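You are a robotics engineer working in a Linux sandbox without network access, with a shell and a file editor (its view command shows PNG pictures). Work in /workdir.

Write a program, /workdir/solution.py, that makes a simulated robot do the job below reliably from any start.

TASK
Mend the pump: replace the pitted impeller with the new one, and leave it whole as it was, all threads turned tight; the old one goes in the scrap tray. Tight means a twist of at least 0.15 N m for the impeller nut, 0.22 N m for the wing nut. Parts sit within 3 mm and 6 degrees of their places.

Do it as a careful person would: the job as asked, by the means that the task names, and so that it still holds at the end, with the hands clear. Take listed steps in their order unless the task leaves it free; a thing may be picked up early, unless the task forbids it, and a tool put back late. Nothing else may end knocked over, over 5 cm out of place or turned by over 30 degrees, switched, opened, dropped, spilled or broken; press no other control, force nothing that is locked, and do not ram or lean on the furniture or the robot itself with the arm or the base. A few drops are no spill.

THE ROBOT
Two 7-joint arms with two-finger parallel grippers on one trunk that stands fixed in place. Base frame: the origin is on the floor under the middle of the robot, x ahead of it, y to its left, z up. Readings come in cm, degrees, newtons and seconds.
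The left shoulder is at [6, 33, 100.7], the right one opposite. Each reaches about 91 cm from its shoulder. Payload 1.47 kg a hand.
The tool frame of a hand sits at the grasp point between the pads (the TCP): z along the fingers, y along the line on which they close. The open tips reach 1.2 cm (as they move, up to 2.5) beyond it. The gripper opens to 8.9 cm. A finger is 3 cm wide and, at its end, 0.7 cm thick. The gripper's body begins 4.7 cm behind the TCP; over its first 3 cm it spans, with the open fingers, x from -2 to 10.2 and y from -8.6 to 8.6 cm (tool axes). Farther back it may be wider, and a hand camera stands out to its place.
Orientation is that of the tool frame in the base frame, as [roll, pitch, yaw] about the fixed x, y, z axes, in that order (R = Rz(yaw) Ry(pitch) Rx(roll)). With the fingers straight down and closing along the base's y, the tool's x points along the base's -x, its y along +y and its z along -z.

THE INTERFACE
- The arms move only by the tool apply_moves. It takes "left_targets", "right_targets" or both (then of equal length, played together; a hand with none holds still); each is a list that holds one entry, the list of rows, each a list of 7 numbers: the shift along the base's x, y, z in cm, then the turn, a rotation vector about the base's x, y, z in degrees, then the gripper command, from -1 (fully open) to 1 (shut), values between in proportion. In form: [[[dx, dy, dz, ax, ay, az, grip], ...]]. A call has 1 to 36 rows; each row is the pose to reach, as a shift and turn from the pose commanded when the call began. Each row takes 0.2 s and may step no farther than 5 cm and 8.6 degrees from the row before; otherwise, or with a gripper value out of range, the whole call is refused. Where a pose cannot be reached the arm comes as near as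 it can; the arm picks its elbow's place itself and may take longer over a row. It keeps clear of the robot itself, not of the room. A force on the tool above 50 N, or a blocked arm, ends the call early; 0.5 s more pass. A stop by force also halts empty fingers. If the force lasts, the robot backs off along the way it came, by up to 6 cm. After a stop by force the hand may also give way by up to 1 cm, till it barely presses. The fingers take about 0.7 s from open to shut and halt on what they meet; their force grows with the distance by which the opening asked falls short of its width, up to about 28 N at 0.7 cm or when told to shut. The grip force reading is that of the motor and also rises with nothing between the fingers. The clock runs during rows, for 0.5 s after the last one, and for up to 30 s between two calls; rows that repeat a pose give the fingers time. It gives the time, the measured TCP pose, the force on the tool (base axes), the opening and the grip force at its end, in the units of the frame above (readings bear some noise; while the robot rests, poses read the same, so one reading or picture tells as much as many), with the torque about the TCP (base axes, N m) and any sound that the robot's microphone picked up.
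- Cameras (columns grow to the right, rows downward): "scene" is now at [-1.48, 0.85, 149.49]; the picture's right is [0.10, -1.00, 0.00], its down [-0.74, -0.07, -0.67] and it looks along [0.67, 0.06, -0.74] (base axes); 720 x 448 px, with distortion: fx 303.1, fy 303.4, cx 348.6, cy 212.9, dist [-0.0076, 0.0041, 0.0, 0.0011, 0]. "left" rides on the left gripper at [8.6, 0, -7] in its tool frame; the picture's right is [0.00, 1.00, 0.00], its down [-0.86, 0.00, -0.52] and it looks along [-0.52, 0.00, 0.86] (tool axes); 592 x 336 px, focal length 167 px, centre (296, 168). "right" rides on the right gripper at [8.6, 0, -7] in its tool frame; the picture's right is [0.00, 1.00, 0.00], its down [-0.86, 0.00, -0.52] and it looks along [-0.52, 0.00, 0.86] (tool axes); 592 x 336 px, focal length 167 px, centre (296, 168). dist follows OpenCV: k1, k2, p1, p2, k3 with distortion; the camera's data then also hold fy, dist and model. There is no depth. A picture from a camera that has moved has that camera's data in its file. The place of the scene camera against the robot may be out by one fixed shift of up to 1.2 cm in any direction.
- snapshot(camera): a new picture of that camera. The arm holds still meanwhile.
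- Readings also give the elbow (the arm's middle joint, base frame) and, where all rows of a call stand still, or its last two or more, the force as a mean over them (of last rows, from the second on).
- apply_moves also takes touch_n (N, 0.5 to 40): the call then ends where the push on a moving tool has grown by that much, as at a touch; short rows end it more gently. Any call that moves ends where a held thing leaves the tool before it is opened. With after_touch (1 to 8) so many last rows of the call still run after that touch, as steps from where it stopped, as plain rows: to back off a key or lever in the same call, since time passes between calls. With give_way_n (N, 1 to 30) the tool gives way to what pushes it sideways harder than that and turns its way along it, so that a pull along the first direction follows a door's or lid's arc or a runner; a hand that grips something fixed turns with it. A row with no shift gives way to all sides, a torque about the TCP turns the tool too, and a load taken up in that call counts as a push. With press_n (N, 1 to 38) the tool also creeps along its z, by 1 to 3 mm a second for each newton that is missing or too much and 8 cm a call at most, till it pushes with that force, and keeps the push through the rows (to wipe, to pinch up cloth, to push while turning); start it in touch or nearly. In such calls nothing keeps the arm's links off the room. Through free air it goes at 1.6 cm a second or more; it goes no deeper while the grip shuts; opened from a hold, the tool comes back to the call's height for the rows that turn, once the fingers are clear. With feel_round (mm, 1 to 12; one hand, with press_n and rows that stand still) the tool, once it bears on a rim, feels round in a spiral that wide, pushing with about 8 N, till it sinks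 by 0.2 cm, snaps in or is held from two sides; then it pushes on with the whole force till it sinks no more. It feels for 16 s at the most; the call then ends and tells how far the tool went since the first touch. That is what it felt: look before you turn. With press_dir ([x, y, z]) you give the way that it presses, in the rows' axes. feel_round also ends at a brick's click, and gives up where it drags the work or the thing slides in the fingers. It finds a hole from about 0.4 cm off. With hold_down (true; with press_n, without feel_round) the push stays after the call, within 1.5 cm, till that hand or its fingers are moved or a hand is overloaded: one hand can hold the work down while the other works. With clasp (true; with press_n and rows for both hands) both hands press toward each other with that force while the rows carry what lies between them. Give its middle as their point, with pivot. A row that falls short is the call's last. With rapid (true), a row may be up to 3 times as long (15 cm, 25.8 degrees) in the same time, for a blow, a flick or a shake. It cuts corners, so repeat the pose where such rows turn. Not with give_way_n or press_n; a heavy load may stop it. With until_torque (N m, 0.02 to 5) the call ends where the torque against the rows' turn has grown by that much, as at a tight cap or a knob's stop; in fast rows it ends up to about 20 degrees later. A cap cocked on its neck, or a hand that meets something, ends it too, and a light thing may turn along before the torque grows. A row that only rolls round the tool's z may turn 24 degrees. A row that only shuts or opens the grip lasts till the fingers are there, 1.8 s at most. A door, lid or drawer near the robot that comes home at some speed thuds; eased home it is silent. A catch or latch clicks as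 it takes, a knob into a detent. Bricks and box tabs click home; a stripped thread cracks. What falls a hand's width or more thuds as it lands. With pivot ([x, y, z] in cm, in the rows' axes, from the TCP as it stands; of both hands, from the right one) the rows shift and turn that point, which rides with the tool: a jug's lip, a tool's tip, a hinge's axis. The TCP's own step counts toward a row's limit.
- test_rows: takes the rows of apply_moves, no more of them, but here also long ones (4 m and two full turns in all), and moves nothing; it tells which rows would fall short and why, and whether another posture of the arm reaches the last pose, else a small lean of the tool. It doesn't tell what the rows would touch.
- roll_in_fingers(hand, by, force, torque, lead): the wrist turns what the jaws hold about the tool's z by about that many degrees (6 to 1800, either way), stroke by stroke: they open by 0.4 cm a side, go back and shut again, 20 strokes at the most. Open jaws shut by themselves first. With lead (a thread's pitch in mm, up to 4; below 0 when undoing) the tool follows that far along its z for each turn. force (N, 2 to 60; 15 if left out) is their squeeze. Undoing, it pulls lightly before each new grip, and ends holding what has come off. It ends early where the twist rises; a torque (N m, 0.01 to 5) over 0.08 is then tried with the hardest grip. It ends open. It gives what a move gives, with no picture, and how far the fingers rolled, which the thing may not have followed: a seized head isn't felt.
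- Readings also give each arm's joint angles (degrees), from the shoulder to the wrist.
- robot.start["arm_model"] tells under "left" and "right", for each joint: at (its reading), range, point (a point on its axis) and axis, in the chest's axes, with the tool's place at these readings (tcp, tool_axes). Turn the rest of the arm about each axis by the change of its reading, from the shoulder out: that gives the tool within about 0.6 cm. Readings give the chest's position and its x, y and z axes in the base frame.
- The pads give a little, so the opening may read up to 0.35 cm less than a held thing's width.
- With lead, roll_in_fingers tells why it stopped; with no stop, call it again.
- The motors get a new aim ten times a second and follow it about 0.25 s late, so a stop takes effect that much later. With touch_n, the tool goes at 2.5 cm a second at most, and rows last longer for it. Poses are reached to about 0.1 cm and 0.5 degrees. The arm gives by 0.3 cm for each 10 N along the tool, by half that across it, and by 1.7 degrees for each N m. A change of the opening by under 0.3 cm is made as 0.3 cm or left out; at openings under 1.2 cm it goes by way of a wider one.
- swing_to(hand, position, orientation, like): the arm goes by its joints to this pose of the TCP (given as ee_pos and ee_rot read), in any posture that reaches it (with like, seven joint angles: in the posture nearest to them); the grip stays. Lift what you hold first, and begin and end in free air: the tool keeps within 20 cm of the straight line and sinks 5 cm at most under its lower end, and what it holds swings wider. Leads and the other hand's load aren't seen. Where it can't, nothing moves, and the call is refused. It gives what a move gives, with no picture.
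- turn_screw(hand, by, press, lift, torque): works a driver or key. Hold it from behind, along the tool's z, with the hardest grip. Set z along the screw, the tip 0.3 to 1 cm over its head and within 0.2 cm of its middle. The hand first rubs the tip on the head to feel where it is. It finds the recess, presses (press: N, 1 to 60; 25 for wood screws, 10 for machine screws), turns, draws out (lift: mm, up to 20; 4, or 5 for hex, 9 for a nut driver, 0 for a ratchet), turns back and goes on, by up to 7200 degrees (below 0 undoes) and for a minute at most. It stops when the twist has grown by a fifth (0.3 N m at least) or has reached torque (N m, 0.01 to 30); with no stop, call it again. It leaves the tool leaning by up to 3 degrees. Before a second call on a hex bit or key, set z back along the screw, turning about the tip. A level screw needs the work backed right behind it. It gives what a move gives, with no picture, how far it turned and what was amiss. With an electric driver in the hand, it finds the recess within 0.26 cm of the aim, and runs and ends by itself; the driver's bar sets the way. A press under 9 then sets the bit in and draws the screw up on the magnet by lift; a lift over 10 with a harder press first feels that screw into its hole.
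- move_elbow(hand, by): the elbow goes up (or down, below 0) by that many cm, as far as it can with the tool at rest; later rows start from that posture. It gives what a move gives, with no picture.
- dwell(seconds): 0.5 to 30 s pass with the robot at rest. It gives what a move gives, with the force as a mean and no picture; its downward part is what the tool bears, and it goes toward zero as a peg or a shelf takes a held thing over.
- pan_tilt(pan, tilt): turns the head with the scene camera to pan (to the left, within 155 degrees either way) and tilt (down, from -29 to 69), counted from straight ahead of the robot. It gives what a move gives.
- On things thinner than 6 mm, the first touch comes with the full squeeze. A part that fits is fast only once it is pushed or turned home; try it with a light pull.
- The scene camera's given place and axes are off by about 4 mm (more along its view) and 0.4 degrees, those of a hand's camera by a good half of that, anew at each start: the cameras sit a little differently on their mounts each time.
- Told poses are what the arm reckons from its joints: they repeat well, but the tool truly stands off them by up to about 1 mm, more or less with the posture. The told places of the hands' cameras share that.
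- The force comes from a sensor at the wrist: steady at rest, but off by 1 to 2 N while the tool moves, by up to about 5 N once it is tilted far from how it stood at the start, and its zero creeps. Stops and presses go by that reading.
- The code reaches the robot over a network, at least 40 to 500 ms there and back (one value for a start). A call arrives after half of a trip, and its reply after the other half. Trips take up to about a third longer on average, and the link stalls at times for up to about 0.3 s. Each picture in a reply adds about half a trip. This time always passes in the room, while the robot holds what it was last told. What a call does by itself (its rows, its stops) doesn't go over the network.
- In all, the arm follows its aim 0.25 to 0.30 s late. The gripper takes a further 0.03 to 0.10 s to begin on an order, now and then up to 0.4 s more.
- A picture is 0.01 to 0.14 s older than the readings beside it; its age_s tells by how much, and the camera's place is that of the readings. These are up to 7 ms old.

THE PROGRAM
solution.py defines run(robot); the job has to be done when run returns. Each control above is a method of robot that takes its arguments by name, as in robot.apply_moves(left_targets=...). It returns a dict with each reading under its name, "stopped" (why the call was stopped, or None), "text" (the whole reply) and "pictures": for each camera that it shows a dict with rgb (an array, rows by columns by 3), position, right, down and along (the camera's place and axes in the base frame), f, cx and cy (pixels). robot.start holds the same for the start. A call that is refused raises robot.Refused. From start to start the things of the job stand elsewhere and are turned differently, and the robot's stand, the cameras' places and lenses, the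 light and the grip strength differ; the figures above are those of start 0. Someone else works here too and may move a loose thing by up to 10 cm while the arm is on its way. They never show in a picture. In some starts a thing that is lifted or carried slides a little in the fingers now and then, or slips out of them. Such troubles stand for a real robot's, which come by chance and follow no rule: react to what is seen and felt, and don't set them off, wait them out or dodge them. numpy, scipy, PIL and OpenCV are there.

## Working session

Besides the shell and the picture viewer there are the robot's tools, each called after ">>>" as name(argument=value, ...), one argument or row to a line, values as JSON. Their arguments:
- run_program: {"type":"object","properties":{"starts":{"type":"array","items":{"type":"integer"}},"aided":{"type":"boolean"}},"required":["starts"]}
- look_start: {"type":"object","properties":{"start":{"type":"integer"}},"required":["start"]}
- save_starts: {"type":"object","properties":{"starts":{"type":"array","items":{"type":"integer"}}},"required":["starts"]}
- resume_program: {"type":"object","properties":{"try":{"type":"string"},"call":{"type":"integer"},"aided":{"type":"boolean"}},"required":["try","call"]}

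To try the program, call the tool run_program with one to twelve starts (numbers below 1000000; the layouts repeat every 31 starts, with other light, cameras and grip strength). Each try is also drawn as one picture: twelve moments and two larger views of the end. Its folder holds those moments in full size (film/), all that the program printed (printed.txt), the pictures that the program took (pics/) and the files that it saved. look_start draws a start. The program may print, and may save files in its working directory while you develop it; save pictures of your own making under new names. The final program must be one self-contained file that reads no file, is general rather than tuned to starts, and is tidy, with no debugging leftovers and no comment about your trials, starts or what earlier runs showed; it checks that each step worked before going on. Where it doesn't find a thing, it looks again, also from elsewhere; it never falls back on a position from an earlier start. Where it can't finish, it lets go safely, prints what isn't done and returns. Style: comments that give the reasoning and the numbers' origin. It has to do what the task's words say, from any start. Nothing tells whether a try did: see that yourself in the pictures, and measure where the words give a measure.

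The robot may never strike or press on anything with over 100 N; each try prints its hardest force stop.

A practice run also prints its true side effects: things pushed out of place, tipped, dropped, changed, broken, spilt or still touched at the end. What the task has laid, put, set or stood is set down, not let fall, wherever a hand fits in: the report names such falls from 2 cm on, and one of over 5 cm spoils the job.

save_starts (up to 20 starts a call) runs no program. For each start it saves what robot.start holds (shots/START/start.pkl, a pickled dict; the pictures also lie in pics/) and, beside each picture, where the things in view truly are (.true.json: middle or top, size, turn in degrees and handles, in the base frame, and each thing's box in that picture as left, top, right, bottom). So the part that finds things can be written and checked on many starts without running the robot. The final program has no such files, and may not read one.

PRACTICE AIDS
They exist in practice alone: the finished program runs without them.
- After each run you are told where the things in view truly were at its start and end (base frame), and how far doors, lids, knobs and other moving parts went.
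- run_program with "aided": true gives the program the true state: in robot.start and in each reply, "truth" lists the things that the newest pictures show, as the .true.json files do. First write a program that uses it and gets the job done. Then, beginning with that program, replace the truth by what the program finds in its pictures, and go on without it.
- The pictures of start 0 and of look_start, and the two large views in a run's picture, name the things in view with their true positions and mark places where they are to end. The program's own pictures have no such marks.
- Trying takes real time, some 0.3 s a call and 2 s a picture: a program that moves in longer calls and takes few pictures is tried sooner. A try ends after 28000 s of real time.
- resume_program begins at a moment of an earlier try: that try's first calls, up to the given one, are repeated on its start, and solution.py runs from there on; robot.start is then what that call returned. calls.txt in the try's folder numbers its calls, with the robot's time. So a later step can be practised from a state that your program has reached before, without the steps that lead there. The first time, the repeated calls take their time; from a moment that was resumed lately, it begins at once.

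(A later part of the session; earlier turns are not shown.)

>>> run_program(
  starts=[0],
  aided=true,
)

```text
start 0: the program ran to its end; ended at 32 s after 25 calls; force stops 0; side effects: none; picture: runs/003_start0/film.png
truly, at the start (base frame, cm): new impeller middle [58.0, -19.8, 75.3], turned -58.0 degrees; pump cover middle [68.0, 5.0, 83.2], turned -90.0 degrees; wing nut middle [68.0, 11.8, 83.4], turned -90.0 degrees; wing nut middle [68.0, -1.8, 83.4], turned -90.0 degrees; scrap tray top [64.1, 23.8, 74.4], turned -69.0 degrees; scrap tray middle [64.1, 23.8, 75.5], turned -69.0 degrees
truly, at the end (base frame, cm): new impeller middle [58.0, -19.8, 75.3], turned -58.0 degrees; pump cover middle [68.0, 5.0, 83.2], turned -90.0 degrees; wing nut middle [68.0, 11.8, 83.4], turned -90.0 degrees; wing nut middle [68.0, -1.8, 83.4], turned -90.0 degrees; scrap tray top [64.1, 23.8, 74.4], turned -69.0 degrees; scrap tray middle [64.1, 23.8, 75.5], turned -69.0 degrees
, [0.0, 1.0, 0.0], [0.0, 0.0, 1.0]]
head pan, tilt: [5.5, 48.1]
dict_keys(['stopped', 'text', 't', 'left_ee_pos', 'left_ee_rot', 'left_force', 'left_ft_torque', 'left_grip_width', 'left_gripper_force', 'left_joint angles', 'left_elbow', 'right_ee_pos', 'right_ee_rot', 'right_force', 'right_ft_torque', 'right_grip_width', 'right_gripper_force', 'right_joint angles', 'right_elbow', "left joints allow a turn about the tool's z of", 'chest position', 'chest axes', 'head pan, tilt', 'truth', 'pictures'])
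 t 5.1 right [64.13, 1.29, 100.77] [179.9, -0.1, 179.9] F [0.1, -0.6, -0.1] T [0.07, 0.01, 0.0] w 8.87 0.1 q [38.0, 60.5, -41.8, 21.3, 36.7, 103.0, -156.2] stop None
 t 7.0 right [65.03, 2.28, 97.6] [179.8, 0.0, 180.0] F [0.0, -0.1, 0.0] T [0.01, 0.0, 0.0] w 8.87 0.0 q [38.1, 63.3, -40.5, 21.6, 36.3, 99.6, -155.8] stop None
 t 8.7 right [65.0, 2.8, 96.98] [179.7, 0.0, 179.9] F [-0.2, -0.1, 0.1] T [0.02, -0.03, 0.0] w 8.87 0.1 q [39.1, 62.3, -38.0, 24.5, 33.7, 97.5, -155.7] stop None
 t 10.4 right [65.01, 2.81, 96.97] [179.7, 0.0, 179.9] F [-0.1, -0.1, -0.2] T [0.01, -0.01, -0.01] w 8.87 0.1 q [38.3, 63.3, -37.7, 22.2, 33.8, 98.4, -155.2] stop None
 t 12.8 right [70.02, 4.95, 100.07] [179.7, 30.1, 180.0] F [0.3, -1.0, -0.4] T [0.13, 0.01, 0.07] w 8.87 0.0 q [65.0, 47.7, -51.0, 68.2, 24.8, 51.0, -157.5] stop None
 t 15.0 right [75.01, 9.29, 98.6] [179.8, 33.0, 179.7] F [0.6, -1.1, -0.4] T [0.13, 0.05, 0.07] w 8.87 0.1 q [44.0, 69.9, -44.8, 21.2, 24.8, 66.0, -147.7] stop None
 t 17.5 right [77.94, -2.0, 98.09] [-179.9, 35.0, -179.8] F [0.6, -0.7, -0.5] T [0.08, 0.04, 0.03] w 8.87 0.0 q [51.8, 51.9, -44.6, 63.8, 24.8, 42.6, -163.5] stop None
 t 20.7 right [58.0, 5.04, 98.0] [179.8, 30.1, 179.9] F [0.1, -0.3, -0.6] T [0.04, 0.0, 0.01] w 8.87 0.2 q [92.8, 32.7, -62.1, 101.0, 15.1, 38.6, -148.6] stop None
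 t 22.9 right [58.03, 4.96, 83.03] [-179.7, 44.8, 179.9] F [0.7, -1.0, -0.8] T [0.09, 0.01, 0.09] w 8.87 0.1 q [93.3, 51.6, -54.8, 114.8, 21.4, 4.0, -139.6] stop None
 t 26.4 right [57.96, -19.73, 90.05] [179.9, 0.2, -179.9] F [0.2, -0.2, -0.1] T [0.02, 0.03, 0.0] w 8.87 0.0 q [46.7, 19.5, -35.9, 107.5, 13.6, 57.0, -175.2] stop None
 t 28.6 right [58.06, -19.86, 79.95] [-180.0, 0.0, -179.9] F [-0.1, 0.0, 0.1] T [0.01, -0.02, 0.0] w 8.87 0.1 q [33.5, 27.2, -20.7, 112.1, 13.6, 43.1, -175.2] stop None
 t 30.8 right [59.98, -19.69, 80.04] [179.8, -24.8, -179.9] F [-0.9, 2.0, 0.9] T [-0.22, -0.17, 0.13] w 8.87 0.1 q [20.2, 49.0, -13.1, 72.0, 14.0, 84.9, -175.1] stop None
```

```bash
cd /workdir/runs/003_start0; ls . pics film; cat calls.txt; head -c 5000 printed.txt; python3 -c "
import cv2,numpy as np
ims=[cv2.imread(f'a{i}.png') for i in (0,3,4,5,6,7,8,9,10)]
cv2.imwrite('/workdir/m.png',np.vstack([np.hstack(ims[i*3:i*3+3]) for i in range(3)]))
"
```

```text
.:
a0.pkl
a0.png
a1.pkl
a1.png
a10.pkl
a10.png
a11.pkl
a11.png
a2.pkl
a2.png
a3.pkl
a3.png
a4.pkl
a4.png
a5.pkl
a5.png
a6.pkl
a6.png
a7.pkl
a7.png
a8.pkl
a8.png
a9.pkl
a9.png
calls.txt
film
film.png
pics
printed.txt
solution.py

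film:
00_0s.png
01_5s.png
02_5s.png
03_10s.png
04_17s.png
05_17s.png
06_23s.png
07_23s.png
08_29s.png
09_32s.png
10_32s.png
11_32s.png

pics:
000_left.json
000_left.png
000_right.json
000_right.png
000_scene.json
000_scene.png
004_right.json
004_right.png
006_right.json
006_right.png
008_right.json
008_right.png
011_right.json
011_right.png
013_right.json
013_right.png
015_right.json
015_right.png
018_right.json
018_right.png
022_right.json
022_right.png
024_right.json
024_right.png
027_right.json
027_right.png
029_right.json
029_right.png
030_scene.json
030_scene.png
1 1.7 s apply_moves
2 5.1 s apply_moves
3 5.4 s snapshot
4 7.0 s apply_moves
5 7.3 s snapshot
6 8.7 s apply_moves
7 9.1 s snapshot
8 10.4 s apply_moves
9 10.7 s snapshot
10 12.8 s apply_moves
11 13.1 s snapshot
12 15.0 s apply_moves
13 15.4 s snapshot
14 17.5 s apply_moves
15 17.8 s snapshot
16 20.7 s apply_moves
17 22.9 s apply_moves
18 23.3 s snapshot
19 26.4 s apply_moves
20 26.7 s snapshot
21 28.6 s apply_moves
22 28.9 s snapshot
23 30.8 s apply_moves
24 31.2 s snapshot
25 31.7 s snapshot
[{'name': 'new impeller', 'centre': [58.0, -19.8, 75.3], 'size': [7.6, 7.6, 2.6], 'yaw': -58.0, 'tilt': 0, 'foot_top_z': [74.0, 76.6]}, {'name': 'pump cover', 'centre': [68.0, 5.0, 83.2], 'size': [16.0, 10.8, 3.6], 'yaw': -90.0, 'tilt': 0, 'foot_top_z': [81.4, 85.0]}, {'name': 'wing nut', 'centre': [68.0, 11.8, 83.4], 'size': [3.8, 1.7, 2.3], 'yaw': -90.0, 'tilt': 0, 'foot_top_z': [82.3, 84.6]}, {'name': 'wing nut', 'centre': [68.0, -1.8, 83.4], 'size': [3.8, 1.7, 2.3], 'yaw': -90.0, 'tilt': 0, 'foot_top_z': [82.3, 84.6]}, {'name': 'scrap tray', 'top': [64.1, 23.8, 74.4], 'size': [15.4, 12.4], 'yaw': -69.0}, {'name': 'scrap tray', 'centre': [64.1, 23.8, 75.5], 'size': [16.0, 13.0, 3.0], 'yaw': -69.0, 'tilt': 0, 'foot_top_z':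 [74.0, 77.0]}]
t: 1.7
left_ee_pos: [39.95, 35.06, 105.06]
left_ee_rot: [-179.8, -0.1, 180.0]
left_force: [-0.1, -0.3, 0.0]
left_ft_torque: [0.05, -0.02, 0.0]
left_grip_width: 8.87
left_gripper_force: 0.2
left_joint angles: [30.6, -31.0, -26.5, 128.4, -13.2, 80.1, -170.2]
left_elbow: [-2.3, 40.6, 128.2]
right_ee_pos: [42.22, -18.91, 106.01]
right_ee_rot: [-179.8, 0.0, 180.0]
right_force: [0.1, 0.0, 0.2]
right_ft_torque: [0.0, 0.0, 0.0]
right_grip_width: 8.87
right_gripper_force: 0.1
right_joint angles: [82.1, -29.1, -47.8, 118.5, -21.4, 82.7, -139.0]
right_elbow: [8.3, -44.61, 128.02]
left joints allow a turn about the tool's z of: [70.0, -360.0]
chest position: [-0.0, 0.01, 100.7]
chest axes: [[1.0, 0.0, 0.0], [0.0, 1.0, 0.0], [0.0, 0.0, 1.0]]
head pan, tilt: [5.5, 48.1]
dict_keys(['stopped', 'text', 't', 'left_ee_pos', 'left_ee_rot', 'left_force', 'left_ft_torque', 'left_grip_width', 'left_gripper_force', 'left_joint angles', 'left_elbow', 'right_ee_pos', 'right_ee_rot', 'right_force', 'right_ft_torque', 'right_grip_width', 'right_gripper_force', 'right_joint angles', 'right_elbow', "left joints allow a turn about the tool's z of", 'chest position', 'chest axes', 'head pan, tilt', 'truth', 'pictures'])
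 t 5.1 right [64.13, 1.29, 100.77] [179.9, -0.1, 179.9] F [0.1, -0.6, -0.1] T [0.07, 0.01, 0.0] w 8.87 0.1 q [38.0, 60.5, -41.8, 21.3, 36.7, 103.0, -156.2] stop None
 t 7.0 right [65.03, 2.28, 97.6] [179.8, 0.0, 180.0] F [0.0, -0.1, 0.0] T [0.01, 0.0, 0.0] w 8.87 0.0 q [38.1, 63.3, -40.5, 21.6, 36.3, 99.6, -155.8] stop None
 t 8.7 right [65.0, 2.8, 96.98] [179.7, 0.0, 179.9] F [-0.2, -0.1, 0.1] T [0.02, -0.03, 0.0] w 8.87 0.1 q [39.1, 62.3, -38.0, 24.5, 33.7, 97.5, -155.7] stop None
 t 10.4 right [65.01, 2.81, 96.97] [179.7, 0.0, 179.9] F [-0.1, -0.1, -0.2] T [0.01, -0.01, -0.01] w 8.87 0.1 q [38.3, 63.3, -37.7, 22.2, 33.8, 98.4, -155.2] stop None
 t 12.8 right [70.02, 4.95, 100.07] [179.7, 30.1, 180.0] F [0.3, -1.0, -0.4] T [0.13, 0.01, 0.07] w 8.87 0.0 q [65.0, 47.7, -51.0, 68.2, 24.8, 51.0, -157.5] stop None
 t 15.0 right [75.01, 9.29, 98.6] [179.8, 33.0, 179.7] F [0.6, -1.1, -0.4] T [0.13, 0.05, 0.07] w 8.87 0.1 q [44.0, 69.9, -44.8, 21.2, 24.8, 66.0, -147.7] stop None
 t 17.5 right [77.94, -2.0, 98.09] [-179.9, 35.0, -179.8] F [0.6, -0.7, -0.5] T [0.08, 0.04, 0.03] w 8.87 0.0 q [51.8, 51.9, -44.6, 63.8, 24.8, 42.6, -163.5] stop None
 t 20.7 right [58.0, 5.04, 98.0] [179.8, 30.1, 179.9] F [0.1, -0.3, -0.6] T [0.04, 0.0, 0.01] w 8.87 0.2 q [92.8, 32.7, -62.1, 101.0, 15.1, 38.6, -148.6] stop None
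 t 22.9 right [58.03, 4.96, 83.03] [-179.7, 44.8, 179.9] F [0.7, -1.0, -0.8] T [0.09, 0.01, 0.09] w 8.87 0.1 q [93.3, 51.6, -54.8, 114.8, 21.4, 4.0, -139.6] stop None
 t 26.4 right [57.96, -19.73, 90.05] [179.9, 0.2, -179.9] F [0.2, -0.2, -0.1] T [0.02, 0.03, 0.0] w 8.87 0.0 q [46.7, 19.5, -35.9, 107.5, 13.6, 57.0, -175.2] stop None
 t 28.6 right [58.06, -19.86, 79.95] [-180.0, 0.0, -179.9] F [-0.1, 0.0, 0.1] T [0.01, -0.02, 0.0] w 8.87 0.1 q [33.5, 27.2, -20.7, 112.1, 13.6, 43.1, -175.2] stop None
 t 30.8 right [59.98, -19.69, 80.04] [179.8, -24.8, -179.9] F [-0.9, 2.0, 0.9] T [-0.22, -0.17, 0.13] w 8.87 0.1 q [20.2, 49.0, -13.1, 72.0, 14.0, 84.9, -175.1] stop None
```

View /workdir/m.png

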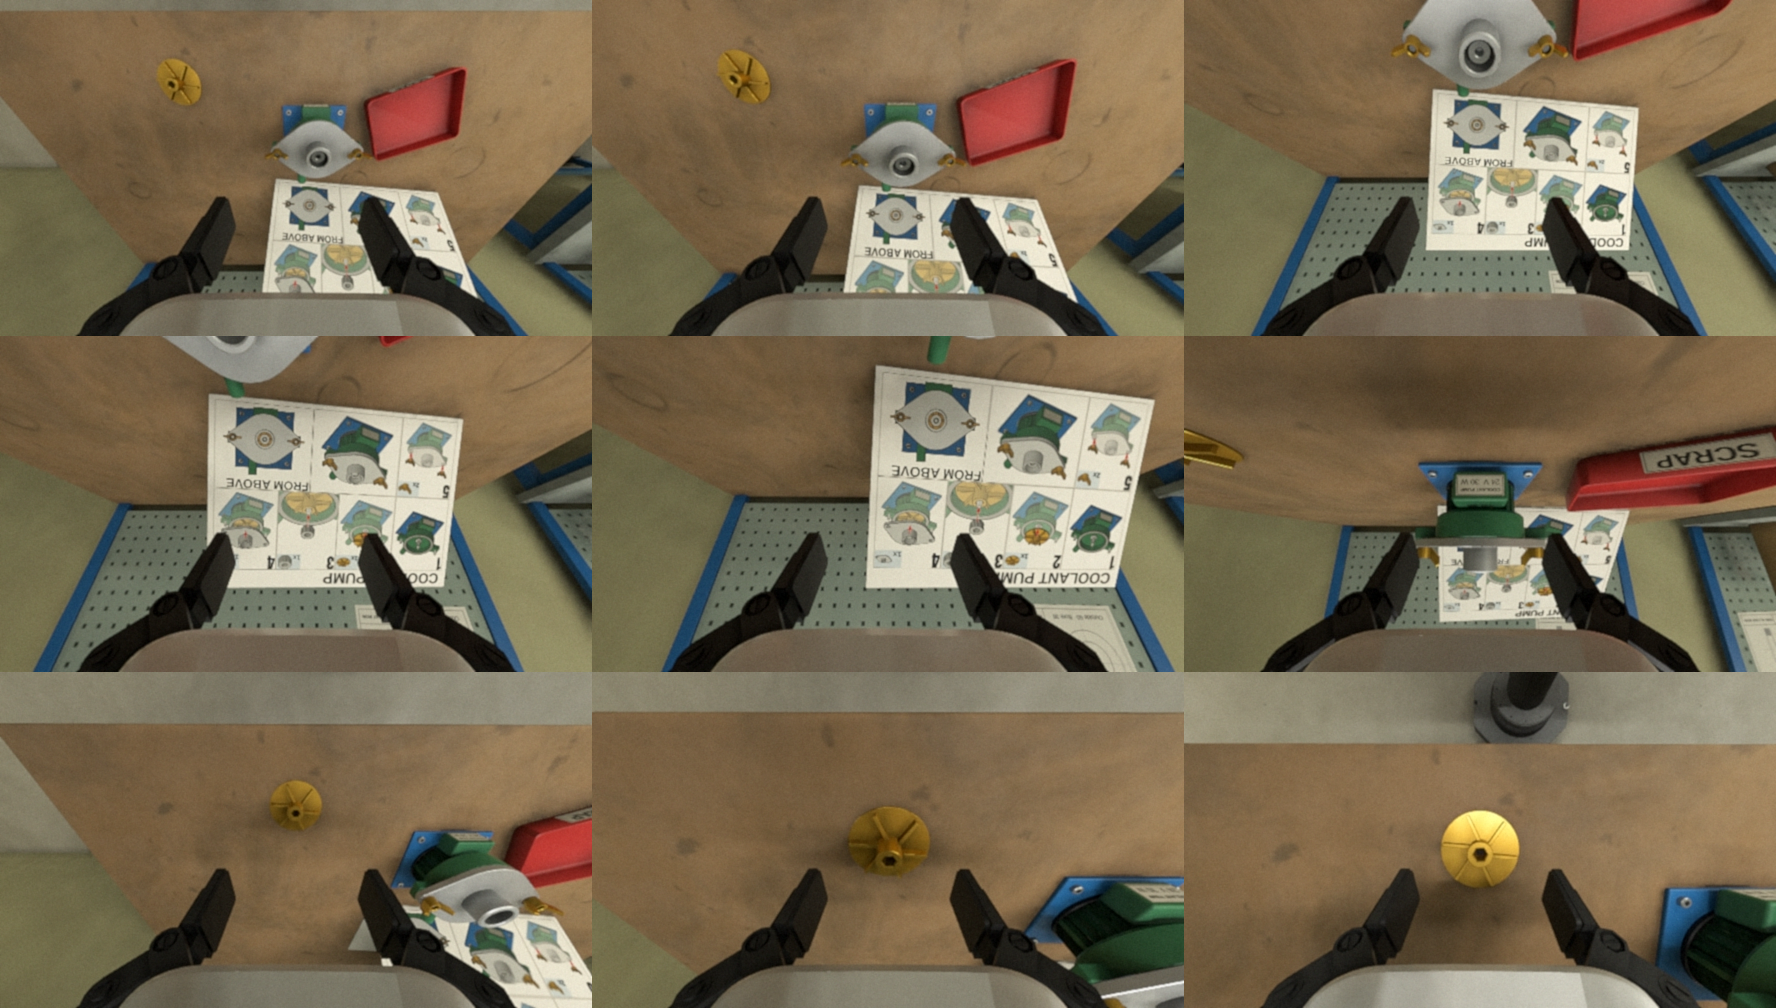

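```bash
cd /workdir/runs/003_start0; python3 -c "
import cv2,numpy as np
a=cv2.imread('a6.png')[20:260,265:570][::-1,::-1]
b=cv2.imread('a10.png')[120:240,235:355]
c=cv2.imread('a9.png')[120:240,235:355]
d=cv2.imread('a7.png')[110:250,215:380][::-1,::-1]
f=lambda x,k:cv2.resize(x,None,fx=k,fy=k,interpolation=cv2.INTER_CUBIC)
cv2.imwrite('/workdir/m.png',f(a,5))
cv2.imwrite('/workdir/m2.png',np.hstack([f(b,4.667)[:560],f(c,4.667)[:560],f(d,4)]))
import pickle
print(pickle.load(open('a1.pkl','rb'))['read']['text'])
"
```

```text
taken
```

View /workdir/m.png

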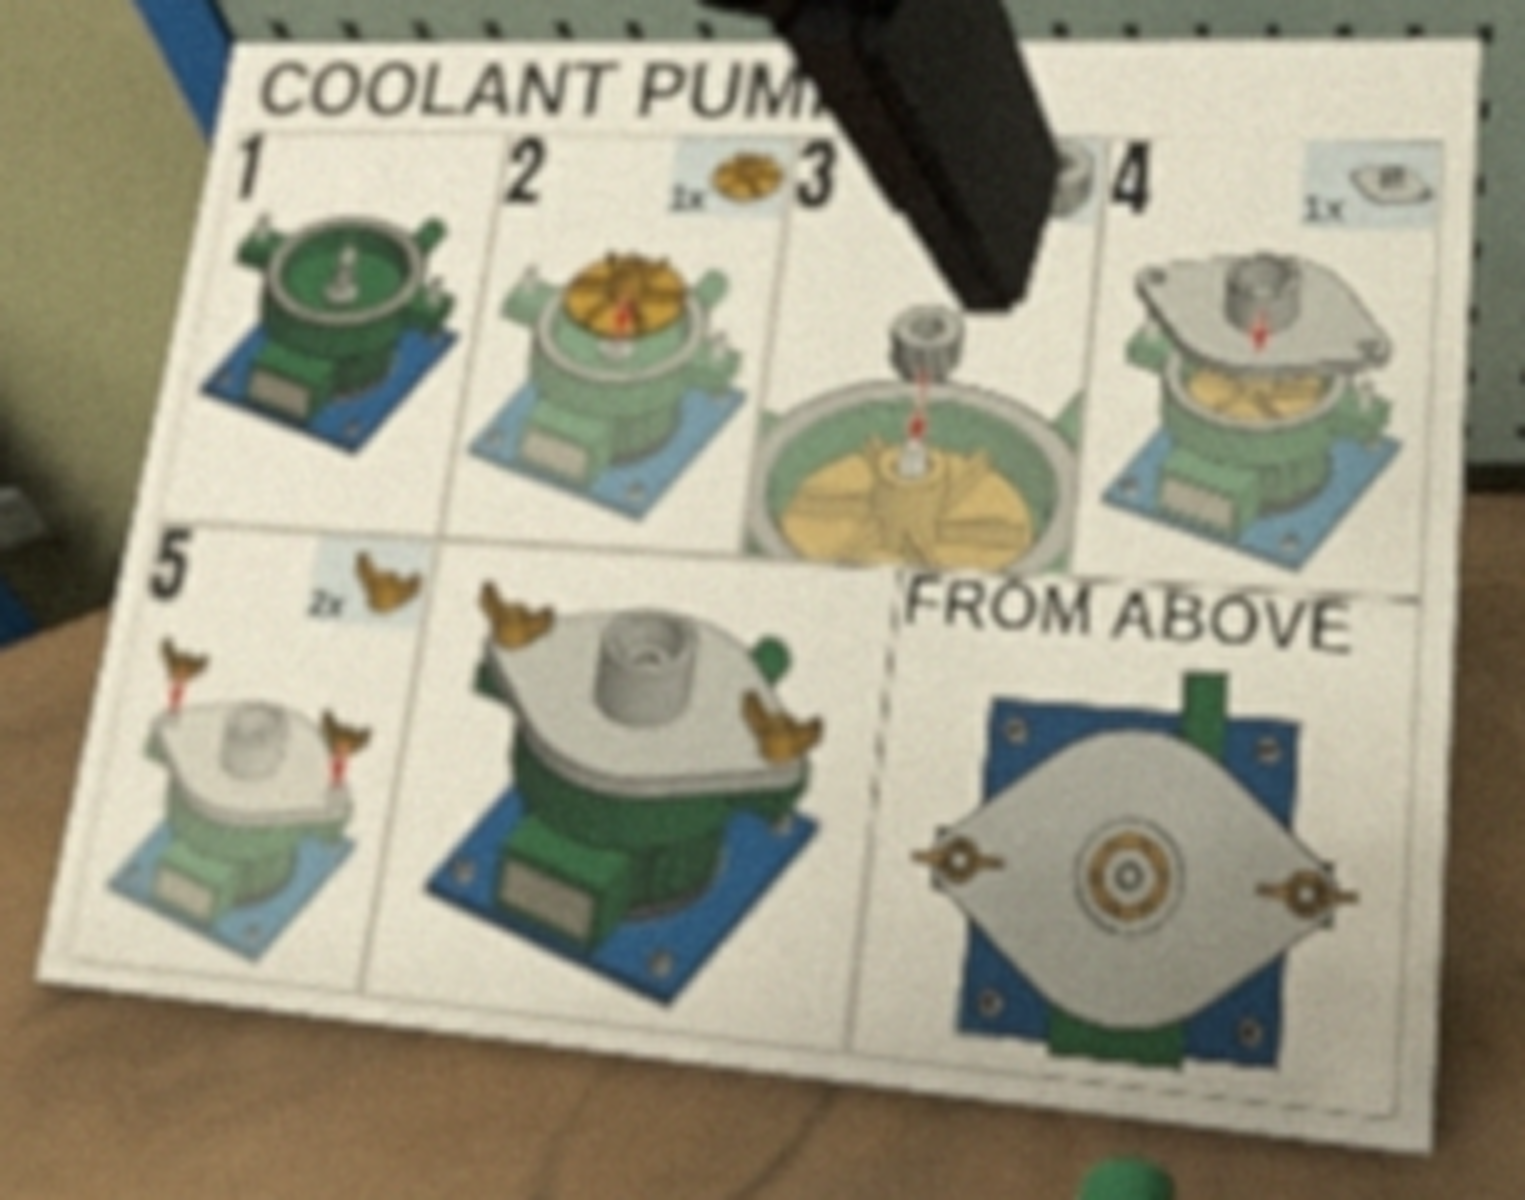

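View /workdir/m2.png

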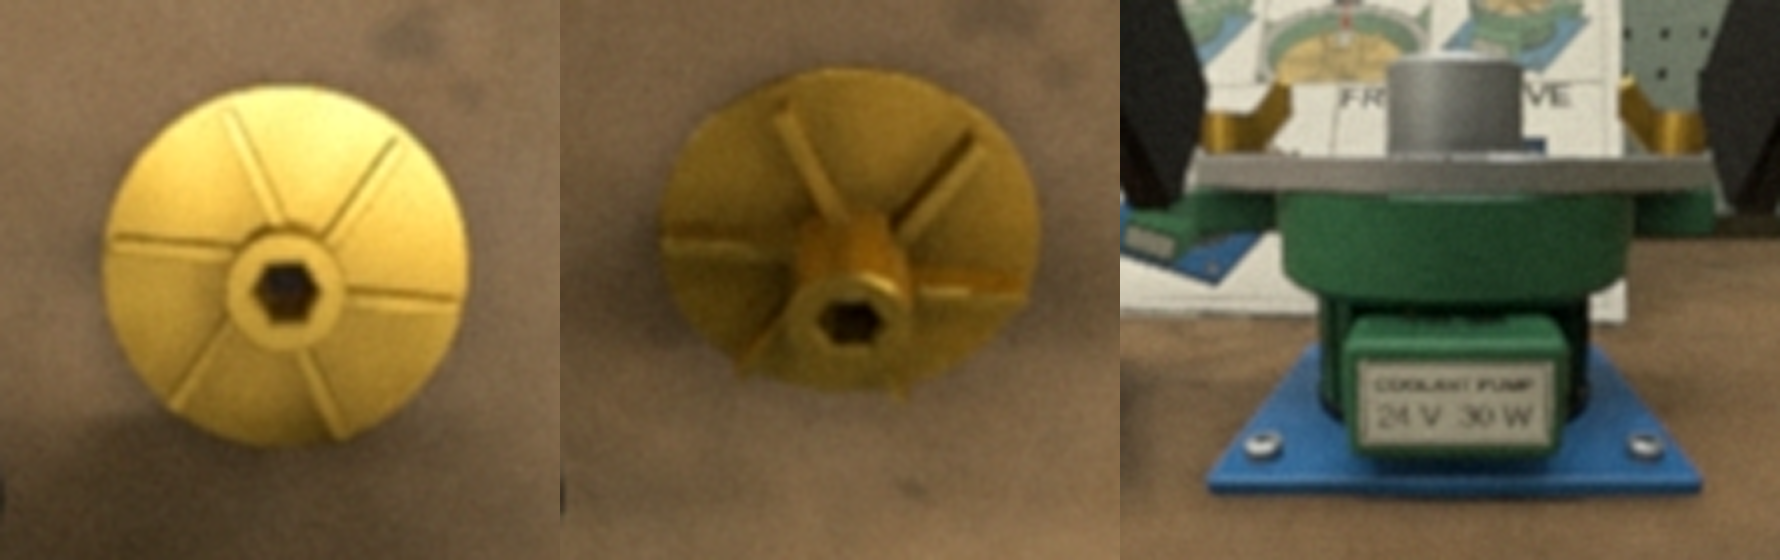

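```bash
cd /workdir; cat > lib0.py <<'E'
import numpy as np, cv2, pickle, json
from scipy.spatial.transform import Rotation as Rot
np.set_printoptions(precision=3,suppress=True,linewidth=200)
def R_of(rpy): return Rot.from_euler('xyz', rpy, degrees=True)
def down(yaw=0, pitch=0, roll=0):
    return Rot.from_euler('z', yaw, degrees=True)*Rot.from_euler('y', -pitch, degrees=True)*Rot.from_euler('x', roll, degrees=True)*R_of([180,0,180])
def G(w): return float(np.clip(1-2*w/8.87,-1,1))
STD=('t','left_ee','right_ee','left_force','right_force','left_ft','right_ft','left_grip','right_grip','left_joint','right_joint','left_elbow','right_elbow','chest','head','left joints','right joints')
class Bot:
    def __init__(s, robot):
        s.r=robot; s.last=robot.start; s.grip={'left':-1,'right':-1}; s.n=0
    def pos(s,h): return np.array(s.last[h+'_ee_pos'],float)
    def rot(s,h): return R_of(s.last[h+'_ee_rot'])
    def yaw(s,h):
        x=s.rot(h).apply([-1,0,0]); a=np.degrees(np.arctan2(x[1],x[0]))
        q=s.last[h+'_joint angles'][6]
        est=(q+155) if h=='left' else -(q+155)
        return a+360*np.round((est-a)/360)
    def call(s,name,**k):
        s.last=getattr(s.r,name)(**k)
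        ex=[l for l in s.last['text'].split('\n') if not (l.startswith(STD) and (l.startswith('t:') or not l.startswith('t')) ) and l.strip()]
        if ex: print('   >>',name,' | '.join(ex))
        return s.last
    def show(s,h,tag=''):
        l=s.last
        print(tag,'t',l['t'],h[0],l[h+'_ee_pos'],l[h+'_ee_rot'][:2],round(s.yaw(h),1),'F',l[h+'_force'],'T',l[h+'_ft_torque'],'w',l[h+'_grip_width'],l[h+'_gripper_force'],'q7',l[h+'_joint angles'][6],'q4',l[h+'_joint angles'][3])
    def rows(s,h,rows,**k):
        s.grip[h]=rows[-1][6]
        return s.call('apply_moves',**{h+'_targets':[[[float(x) for x in r] for r in rows]]},**k)
    def move(s,h,p=None,R=None,grip=None,step=3.,astep=7.,**k):
        p0=s.pos(h);R0=s.rot(h)
        d=np.zeros(3) if p is None else np.array(p,float)-p0
        rv=np.zeros(3) if R is None else (R*R0.inv()).as_rotvec(degrees=True)
        n=max(1,int(np.ceil(max(np.linalg.norm(d)/step,np.linalg.norm(rv)/astep))))
        if grip is not None: s.grip[h]=grip
        n=min(n,36)
        return s.rows(h,[list(d*i/n)+list(rv*i/n)+[s.grip[h]] for i in range(1,n+1)],**k)
    def go(s,h,p,yaw,pitch=0,grip=None):
        while abs(yaw-s.yaw(h))>170:
            s.move(h,None,down(s.yaw(h)+np.sign(yaw-s.yaw(h))*150,pitch))
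        s.move(h,p,down(yaw,pitch),grip); s.move(h,p,down(yaw,pitch))
    def shift(s,h,d,n=None,step=2.,**k):
        d=np.array(d,float); n=n or max(1,int(np.ceil(np.linalg.norm(d)/step)))
        return s.rows(h,[list(d*i/n)+[0,0,0,s.grip[h]] for i in range(1,n+1)],**k)
    def spin(s,h,a,dz=0,astep=20,**k):
        n=int(np.ceil(abs(a)/astep))
        return s.rows(h,[[0,0,dz*i/n,0,0,a*i/n,s.grip[h]] for i in range(1,n+1)],**k)
    def jaws(s,h,g,**k): return s.rows(h,[[0,0,0,0,0,0,g]],**k)
    def snap(s,cam,name):
        r=s.r.snapshot(camera=cam); p=r['pictures'][cam]
        pickle.dump({'pic':p,'truth':r.get('truth'),'read':{k:v for k,v in s.last.items() if k not in('pictures',)}},open(name+'.pkl','wb'))
        cv2.imwrite(name+'.png',p['rgb'][:,:,::-1]); s.truth=r.get('truth'); return p
    def tr(s,*names):
        for x in (s.truth or []):
            if any(n in x['name'] for n in names): print('    TRUTH',x)
E
cat lib0.py > solution.py; cat >> solution.py <<'E'
def run(robot):
    b=Bot(robot)
    h='left'
    b.move('right',[40,-35,105])
    for i,y in enumerate([0,90,180,270]):
        b.go(h,[68,5,92],y); b.show(h); b.snap(h,f'a{i}')
    b.go(h,[68,11.8,90],180); b.show(h); b.snap(h,f'a4')
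    b.go(h,[68,11.8,89],90); b.show(h); b.snap(h,f'a5')
    b.go(h,[68,11.8,89],0); b.show(h); b.snap(h,f'a6')
    # tip length
    b.go(h,[54,5,92],0)
    b.go(h,[54,5,79],0); b.snap(h,'a7')
    for w in (8.87,6,4,2,0):
        b.jaws(h,G(w)); b.shift(h,[0,0,-5],n=20,touch_n=3); b.show(h,f'w{w}'); b.snap(h,f'w{int(w)}')
        b.call('dwell',seconds=0.5); b.show(h)
        b.go(h,[54,5,78],0)
    b.go(h,[54,5,92],0,grip=G(4.5))
    b.go(h,[68,11.8,90],90)
    b.go(h,[68,11.8,85.1],90); b.snap(h,'b0'); b.show(h)
    b.jaws(h,1); b.show(h); b.snap(h,'b1'); b.tr('wing')
    for i in range(6):
        b.spin(h,30,astep=10); b.show(h); 
    b.snap(h,'b2'); b.tr('wing')
    b.jaws(h,G(4.8)); b.show(h)
    b.spin(h,-180); b.show(h); b.snap(h,'b3'); b.tr('wing')
E
```

```text
(no output)
```

>>> run_program(
  starts=[0],
  aided=true,
)

```text
start 0: the program ran to its end; ended at 117 s after 76 calls; force stops 0; side effects: none; picture: runs/004_start0/film.png
truly, at the start (base frame, cm): new impeller middle [58.0, -19.8, 75.3], turned -58.0 degrees; pump cover middle [68.0, 5.0, 83.2], turned -90.0 degrees; wing nut middle [68.0, 11.8, 83.4], turned -90.0 degrees; wing nut middle [68.0, -1.8, 83.4], turned -90.0 degrees; scrap tray top [64.1, 23.8, 74.4], turned -69.0 degrees; scrap tray middle [64.1, 23.8, 75.5], turned -69.0 degrees
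truly, at the end (base frame, cm): new impeller middle [58.0, -19.8, 75.3], turned -58.0 degrees; pump cover middle [68.0, 5.0, 83.2], turned -90.0 degrees; impeller nut middle [68.0, 5.0, 83.2], turned -90.0 degrees; wing nut middle [68.0, 11.8, 83.5], turned 89.0 degrees; wing nut middle [68.0, -1.8, 83.4], turned -90.0 degrees; pitted impeller middle [68.0, 5.0, 81.1], turned -90.0 degrees; scrap tray top [64.1, 23.8, 74.4], turned -69.0 degrees; scrap tray middle [64.1, 23.8, 75.5], turned -69.0 degrees; leaflet middle [90.8, 16.4, 87.3], turned -96.0 degrees
.3, 0.0, 0.6] T [0.02, -0.03, 0.0] w 0.0 23.3 q7 -153.3 q4 107.7
   >> dwell left_mean force: [-0.03, 0.12, 0.18] | right_mean force: [0.28, 0.14, 0.27]
 t 87.2 l [54.13, 5.0, 76.41] [-179.9, 0.0] 0.2 F [-0.2, -0.1, 0.2] T [0.01, -0.03, 0.0] w 0.0 22.8 q7 -153.3 q4 107.7
 t 99.6 l [68.06, 11.76, 85.02] [180.0, 0.0] 90.2 F [0.1, -0.1, 0.2] T [0.01, 0.0, 0.0] w 4.49 0.2 q7 -79.4 q4 73.3
   >> apply_moves left_mean force: [-1.83, 0.32, 0.46] | right_mean force: [0.17, 0.12, 0.02]
 t 101.6 l [67.96, 11.77, 85.05] [179.9, 0.0] 90.2 F [-2.7, 0.4, 0.7] T [0.01, 0.02, -0.01] w 1.6 27.9 q7 -79.4 q4 73.4
    TRUTH {'name': 'wing nut', 'centre': [68.0, 11.8, 83.4], 'size': [3.8, 1.7, 2.3], 'yaw': -90.0, 'tilt': 0, 'foot_top_z': [82.3, 84.6]}
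    TRUTH {'name': 'wing nut', 'centre': [68.0, -1.8, 83.4], 'size': [3.8, 1.7, 2.3], 'yaw': -90.0, 'tilt': 0, 'foot_top_z': [82.3, 84.6]}
 t 103.7 l [67.99, 11.78, 85.07] [-179.9, -0.1] 119.9 F [-0.1, 0.3, 0.2] T [-0.04, 0.04, 0.04] w 1.6 27.9 q7 -51.5 q4 73.5
 t 105.2 l [68.02, 11.84, 85.1] [-179.9, -0.1] 149.9 F [-0.9, 1.6, 0.0] T [0.0, -0.01, -0.01] w 1.6 28.3 q7 -24.1 q4 73.0
 t 106.7 l [68.04, 11.87, 85.11] [-179.8, 0.0] 179.9 F [-1.5, 3.4, 1.7] T [-0.02, 0.0, -0.03] w 1.6 27.6 q7 4.3 q4 72.3
 t 108.2 l [68.07, 11.89, 85.12] [-179.7, 0.1] 209.8 F [-1.6, 3.1, 1.8] T [0.01, 0.04, -0.03] w 1.6 27.6 q7 32.0 q4 71.7
 t 109.8 l [68.03, 11.91, 85.14] [-179.8, -0.4] 239.8 F [-2.8, 4.0, 2.2] T [0.08, 0.08, -0.04] w 1.6 27.9 q7 60.7 q4 71.9
 t 111.2 l [67.99, 11.95, 85.14] [-179.8, -0.4] 270.0 F [-1.9, 4.4, 2.2] T [0.07, 0.06, -0.03] w 1.6 27.9 q7 88.9 q4 71.2
    TRUTH {'name': 'wing nut', 'centre': [68.0, 11.8, 83.5], 'size': [3.8, 1.7, 2.3], 'yaw': 89.0, 'tilt': 0, 'foot_top_z': [82.4, 84.7]}
    TRUTH {'name': 'wing nut', 'centre': [68.0, -1.8, 83.4], 'size': [3.8, 1.7, 2.3], 'yaw': -90.0, 'tilt': 0, 'foot_top_z': [82.3, 84.6]}
   >> apply_moves left_mean force: [0.15, 0.38, 0.08] | right_mean force: [0.19, 0.24, 0.12]
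 t 113.7 l [67.98, 11.94, 85.15] [-179.8, -0.5] 270.1 F [0.4, 0.2, -0.1] T [-0.03, 0.05, 0.0] w 4.83 0.0 q7 89.0 q4 71.3
 t 116.5 l [68.05, 11.73, 85.05] [-179.8, 0.0] 89.5 F [-0.1, -0.1, -0.1] T [0.01, -0.04, 0.0] w 4.83 0.1 q7 -79.4 q4 73.6
    TRUTH {'name': 'wing nut', 'centre': [68.0, 11.8, 83.5], 'size': [3.8, 1.7, 2.3], 'yaw': 89.0, 'tilt': 0, 'foot_top_z': [82.4, 84.7]}
    TRUTH {'name': 'wing nut', 'centre': [68.0, -1.8, 83.4], 'size': [3.8, 1.7, 2.3], 'yaw': -90.0, 'tilt': 0, 'foot_top_z': [82.3, 84.6]}
```

```bash
cd /workdir; d=$(ls -d runs/* | tail -1); cat $d/printed.txt; cat > mont.py <<'E'
import sys,cv2,numpy as np,glob
# usage: mont.py dir ncol scale [crop x0,y0,x1,y1] names...
d=sys.argv[1]; nc=int(sys.argv[2]); k=float(sys.argv[3]); names=sys.argv[4:]
crop=None
if ',' in names[0]: crop=[int(v) for v in names.pop(0).split(',')]
if d=='last': d=sorted(glob.glob('/workdir/runs/*'))[-1]
ims=[]
for n in names:
    im=cv2.imread(f'{d}/{n}.png')
    if crop: im=im[crop[1]:crop[3],crop[0]:crop[2]]
    else: im=cv2.resize(im,(592,336))
    im=cv2.resize(im,None,fx=k,fy=k,interpolation=cv2.INTER_CUBIC); cv2.putText(im,n,(5,18),0,0.6,(0,255,255),2); ims.append(im)
while len(ims)%nc: ims.append(ims[0]*0)
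cv2.imwrite('/workdir/m.png',np.vstack([np.hstack(ims[i:i+nc]) for i in range(0,len(ims),nc)]))
E
python3 mont.py last 3 1 a0 a1 a2 a3 a4 a5 a6 a7 w2 w0 b0 b1 b2 b3
```

```text
 t 6.4 l [67.98, 4.94, 91.84] [179.9, -0.1] -0.0 F [0.0, -0.1, 0.0] T [0.01, 0.0, 0.0] w 8.87 0.2 q7 -159.5 q4 53.9
 t 11.6 l [67.99, 4.99, 92.03] [-179.9, 0.0] 89.8 F [0.0, 0.1, 0.2] T [-0.01, -0.01, 0.01] w 8.87 0.1 q7 -74.2 q4 53.7
 t 16.8 l [67.95, 5.01, 92.14] [180.0, 0.1] 180.0 F [-0.3, 0.0, 0.2] T [0.0, -0.05, 0.0] w 8.87 0.0 q7 12.0 q4 52.6
 t 21.9 l [67.97, 5.03, 91.93] [179.9, 0.0] 270.1 F [-0.2, -0.1, 0.1] T [0.01, -0.03, 0.0] w 8.87 0.0 q7 98.8 q4 52.6
 t 27.0 l [68.02, 11.77, 90.04] [179.9, 0.0] 180.2 F [-0.4, -0.1, 0.2] T [0.0, -0.07, 0.0] w 8.87 0.1 q7 4.0 q4 68.2
 t 32.2 l [68.01, 11.83, 88.99] [-179.8, 0.3] 90.2 F [-0.2, 0.1, 0.1] T [-0.01, -0.04, 0.01] w 8.87 0.1 q7 -81.1 q4 70.3
 t 37.3 l [68.02, 11.79, 88.96] [179.8, -0.2] -0.0 F [0.0, 0.2, 0.2] T [-0.04, 0.0, 0.01] w 8.87 0.0 q7 -165.2 q4 70.1
   >> apply_moves left_mean force: [-0.11, 0.08, 0.07] | right_mean force: [0.21, -0.05, 0.33]
   >> apply_moves stopped in row 17 (left hand): the force on the tool changed by as much as was asked; the commanded pose now lies on the row's line, as far along as the tool got
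w8.87 t 52.4 l [53.99, 5.01, 75.19] [180.0, 0.1] 0.0 F [-0.2, -0.1, 0.8] T [0.04, -0.03, 0.01] w 8.87 0.1 q7 -154.9 q4 107.9
   >> dwell left_mean force: [0.02, -0.08, 0.62] | right_mean force: [0.26, -0.04, 0.3]
 t 54.3 l [53.99, 5.01, 75.2] [180.0, 0.1] -0.1 F [0.0, -0.1, 0.6] T [0.02, -0.02, 0.0] w 8.87 0.1 q7 -154.9 q4 107.9
   >> apply_moves left_mean force: [-0.16, 0.03, 0.07] | right_mean force: [0.29, -0.04, 0.29]
   >> apply_moves stopped in row 11 (left hand): the force on the tool changed by as much as was asked; the commanded pose now lies on the row's line, as far along as the tool got
w6 t 60.9 l [54.08, 5.03, 76.06] [-180.0, 0.2] -0.2 F [0.1, 0.4, 0.4] T [-0.03, 0.03, 0.0] w 5.98 0.1 q7 -154.4 q4 107.8
   >> dwell left_mean force: [0.04, 0.25, 0.34] | right_mean force: [0.17, 0.09, 0.32]
 t 62.7 l [54.08, 5.02, 76.06] [179.9, 0.2] -0.2 F [0.1, 0.2, 0.3] T [-0.03, 0.01, 0.0] w 5.98 0.0 q7 -154.4 q4 107.9
   >> apply_moves left_mean force: [-0.19, 0.14, -0.06] | right_mean force: [0.32, 0.14, 0.39]
   >> apply_moves stopped in row 9 (left hand): the force on the tool changed by as much as was asked; the commanded pose now lies on the row's line, as far along as the tool got
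w4 t 68.9 l [54.05, 4.92, 76.39] [-179.9, 0.0] 0.2 F [0.0, 0.2, 0.7] T [0.02, 0.01, 0.0] w 4.01 0.8 q7 -153.7 q4 107.7
   >> dwell left_mean force: [0.0, 0.2, 0.26] | right_mean force: [0.33, 0.11, 0.34]
 t 70.8 l [54.05, 4.91, 76.4] [-179.8, 0.0] 0.2 F [-0.1, 0.1, 0.4] T [0.0, -0.01, 0.0] w 4.01 0.0 q7 -153.8 q4 107.8
   >> apply_moves left_mean force: [-0.05, 0.2, 0.02] | right_mean force: [0.32, 0.13, 0.31]
   >> apply_moves stopped in row 9 (left hand): the force on the tool changed by as much as was asked; the commanded pose now lies on the row's line, as far along as the tool got
w2 t 77.0 l [54.02, 4.97, 76.49] [-179.9, 0.0] 0.2 F [-0.1, 0.6, 0.8] T [-0.03, 0.02, 0.0] w 2.01 0.1 q7 -153.4 q4 107.8
   >> dwell left_mean force: [-0.01, 0.26, 0.31] | right_mean force: [0.33, 0.15, 0.31]
 t 78.9 l [54.02, 4.97, 76.49] [-179.9, 0.1] 0.2 F [0.0, 0.4, 0.1] T [-0.03, 0.01, 0.0] w 2.01 0.2 q7 -153.5 q4 107.9
   >> apply_moves left_mean force: [0.01, 0.16, 0.11] | right_mean force: [0.29, 0.11, 0.31]
   >> apply_moves stopped in row 9 (left hand): the force on the tool changed by as much as was asked; the commanded pose now lies on the row's line, as far along as the tool got
w0 t 85.2 l [54.12, 5.0, 76.41] [-179.9, 0.0] 0.2 F [-0.3, 0.0, 0.6] T [0.02, -0.03, 0.0] w 0.0 23.3 q7 -153.3 q4 107.7
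   >> dwell left_mean force: [-0.03, 0.12, 0.18] | right_mean force: [0.28, 0.14, 0.27]
 t 87.2 l [54.13, 5.0, 76.41] [-179.9, 0.0] 0.2 F [-0.2, -0.1, 0.2] T [0.01, -0.03, 0.0] w 0.0 22.8 q7 -153.3 q4 107.7
 t 99.6 l [68.06, 11.76, 85.02] [180.0, 0.0] 90.2 F [0.1, -0.1, 0.2] T [0.01, 0.0, 0.0] w 4.49 0.2 q7 -79.4 q4 73.3
   >> apply_moves left_mean force: [-1.83, 0.32, 0.46] | right_mean force: [0.17, 0.12, 0.02]
 t 101.6 l [67.96, 11.77, 85.05] [179.9, 0.0] 90.2 F [-2.7, 0.4, 0.7] T [0.01, 0.02, -0.01] w 1.6 27.9 q7 -79.4 q4 73.4
    TRUTH {'name': 'wing nut', 'centre': [68.0, 11.8, 83.4], 'size': [3.8, 1.7, 2.3], 'yaw': -90.0, 'tilt': 0, 'foot_top_z': [82.3, 84.6]}
    TRUTH {'name': 'wing nut', 'centre': [68.0, -1.8, 83.4], 'size': [3.8, 1.7, 2.3], 'yaw': -90.0, 'tilt': 0, 'foot_top_z': [82.3, 84.6]}
 t 103.7 l [67.99, 11.78, 85.07] [-179.9, -0.1] 119.9 F [-0.1, 0.3, 0.2] T [-0.04, 0.04, 0.04] w 1.6 27.9 q7 -51.5 q4 73.5
 t 105.2 l [68.02, 11.84, 85.1] [-179.9, -0.1] 149.9 F [-0.9, 1.6, 0.0] T [0.0, -0.01, -0.01] w 1.6 28.3 q7 -24.1 q4 73.0
 t 106.7 l [68.04, 11.87, 85.11] [-179.8, 0.0] 179.9 F [-1.5, 3.4, 1.7] T [-0.02, 0.0, -0.03] w 1.6 27.6 q7 4.3 q4 72.3
 t 108.2 l [68.07, 11.89, 85.12] [-179.7, 0.1] 209.8 F [-1.6, 3.1, 1.8] T [0.01, 0.04, -0.03] w 1.6 27.6 q7 32.0 q4 71.7
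 t 109.8 l [68.03, 11.91, 85.14] [-179.8, -0.4] 239.8 F [-2.8, 4.0, 2.2] T [0.08, 0.08, -0.04] w 1.6 27.9 q7 60.7 q4 71.9
 t 111.2 l [67.99, 11.95, 85.14] [-179.8, -0.4] 270.0 F [-1.9, 4.4, 2.2] T [0.07, 0.06, -0.03] w 1.6 27.9 q7 88.9 q4 71.2
    TRUTH {'name': 'wing nut', 'centre': [68.0, 11.8, 83.5], 'size': [3.8, 1.7, 2.3], 'yaw': 89.0, 'tilt': 0, 'foot_top_z': [82.4, 84.7]}
    TRUTH {'name': 'wing nut', 'centre': [68.0, -1.8, 83.4], 'size': [3.8, 1.7, 2.3], 'yaw': -90.0, 'tilt': 0, 'foot_top_z': [82.3, 84.6]}
   >> apply_moves left_mean force: [0.15, 0.38, 0.08] | right_mean force: [0.19, 0.24, 0.12]
 t 113.7 l [67.98, 11.94, 85.15] [-179.8, -0.5] 270.1 F [0.4, 0.2, -0.1] T [-0.03, 0.05, 0.0] w 4.83 0.0 q7 89.0 q4 71.3
 t 116.5 l [68.05, 11.73, 85.05] [-179.8, 0.0] 89.5 F [-0.1, -0.1, -0.1] T [0.01, -0.04, 0.0] w 4.83 0.1 q7 -79.4 q4 73.6
    TRUTH {'name': 'wing nut', 'centre': [68.0, 11.8, 83.5], 'size': [3.8, 1.7, 2.3], 'yaw': 89.0, 'tilt': 0, 'foot_top_z': [82.4, 84.7]}
    TRUTH {'name': 'wing nut', 'centre': [68.0, -1.8, 83.4], 'size': [3.8, 1.7, 2.3], 'yaw': -90.0, 'tilt': 0, 'foot_top_z': [82.3, 84.6]}
```

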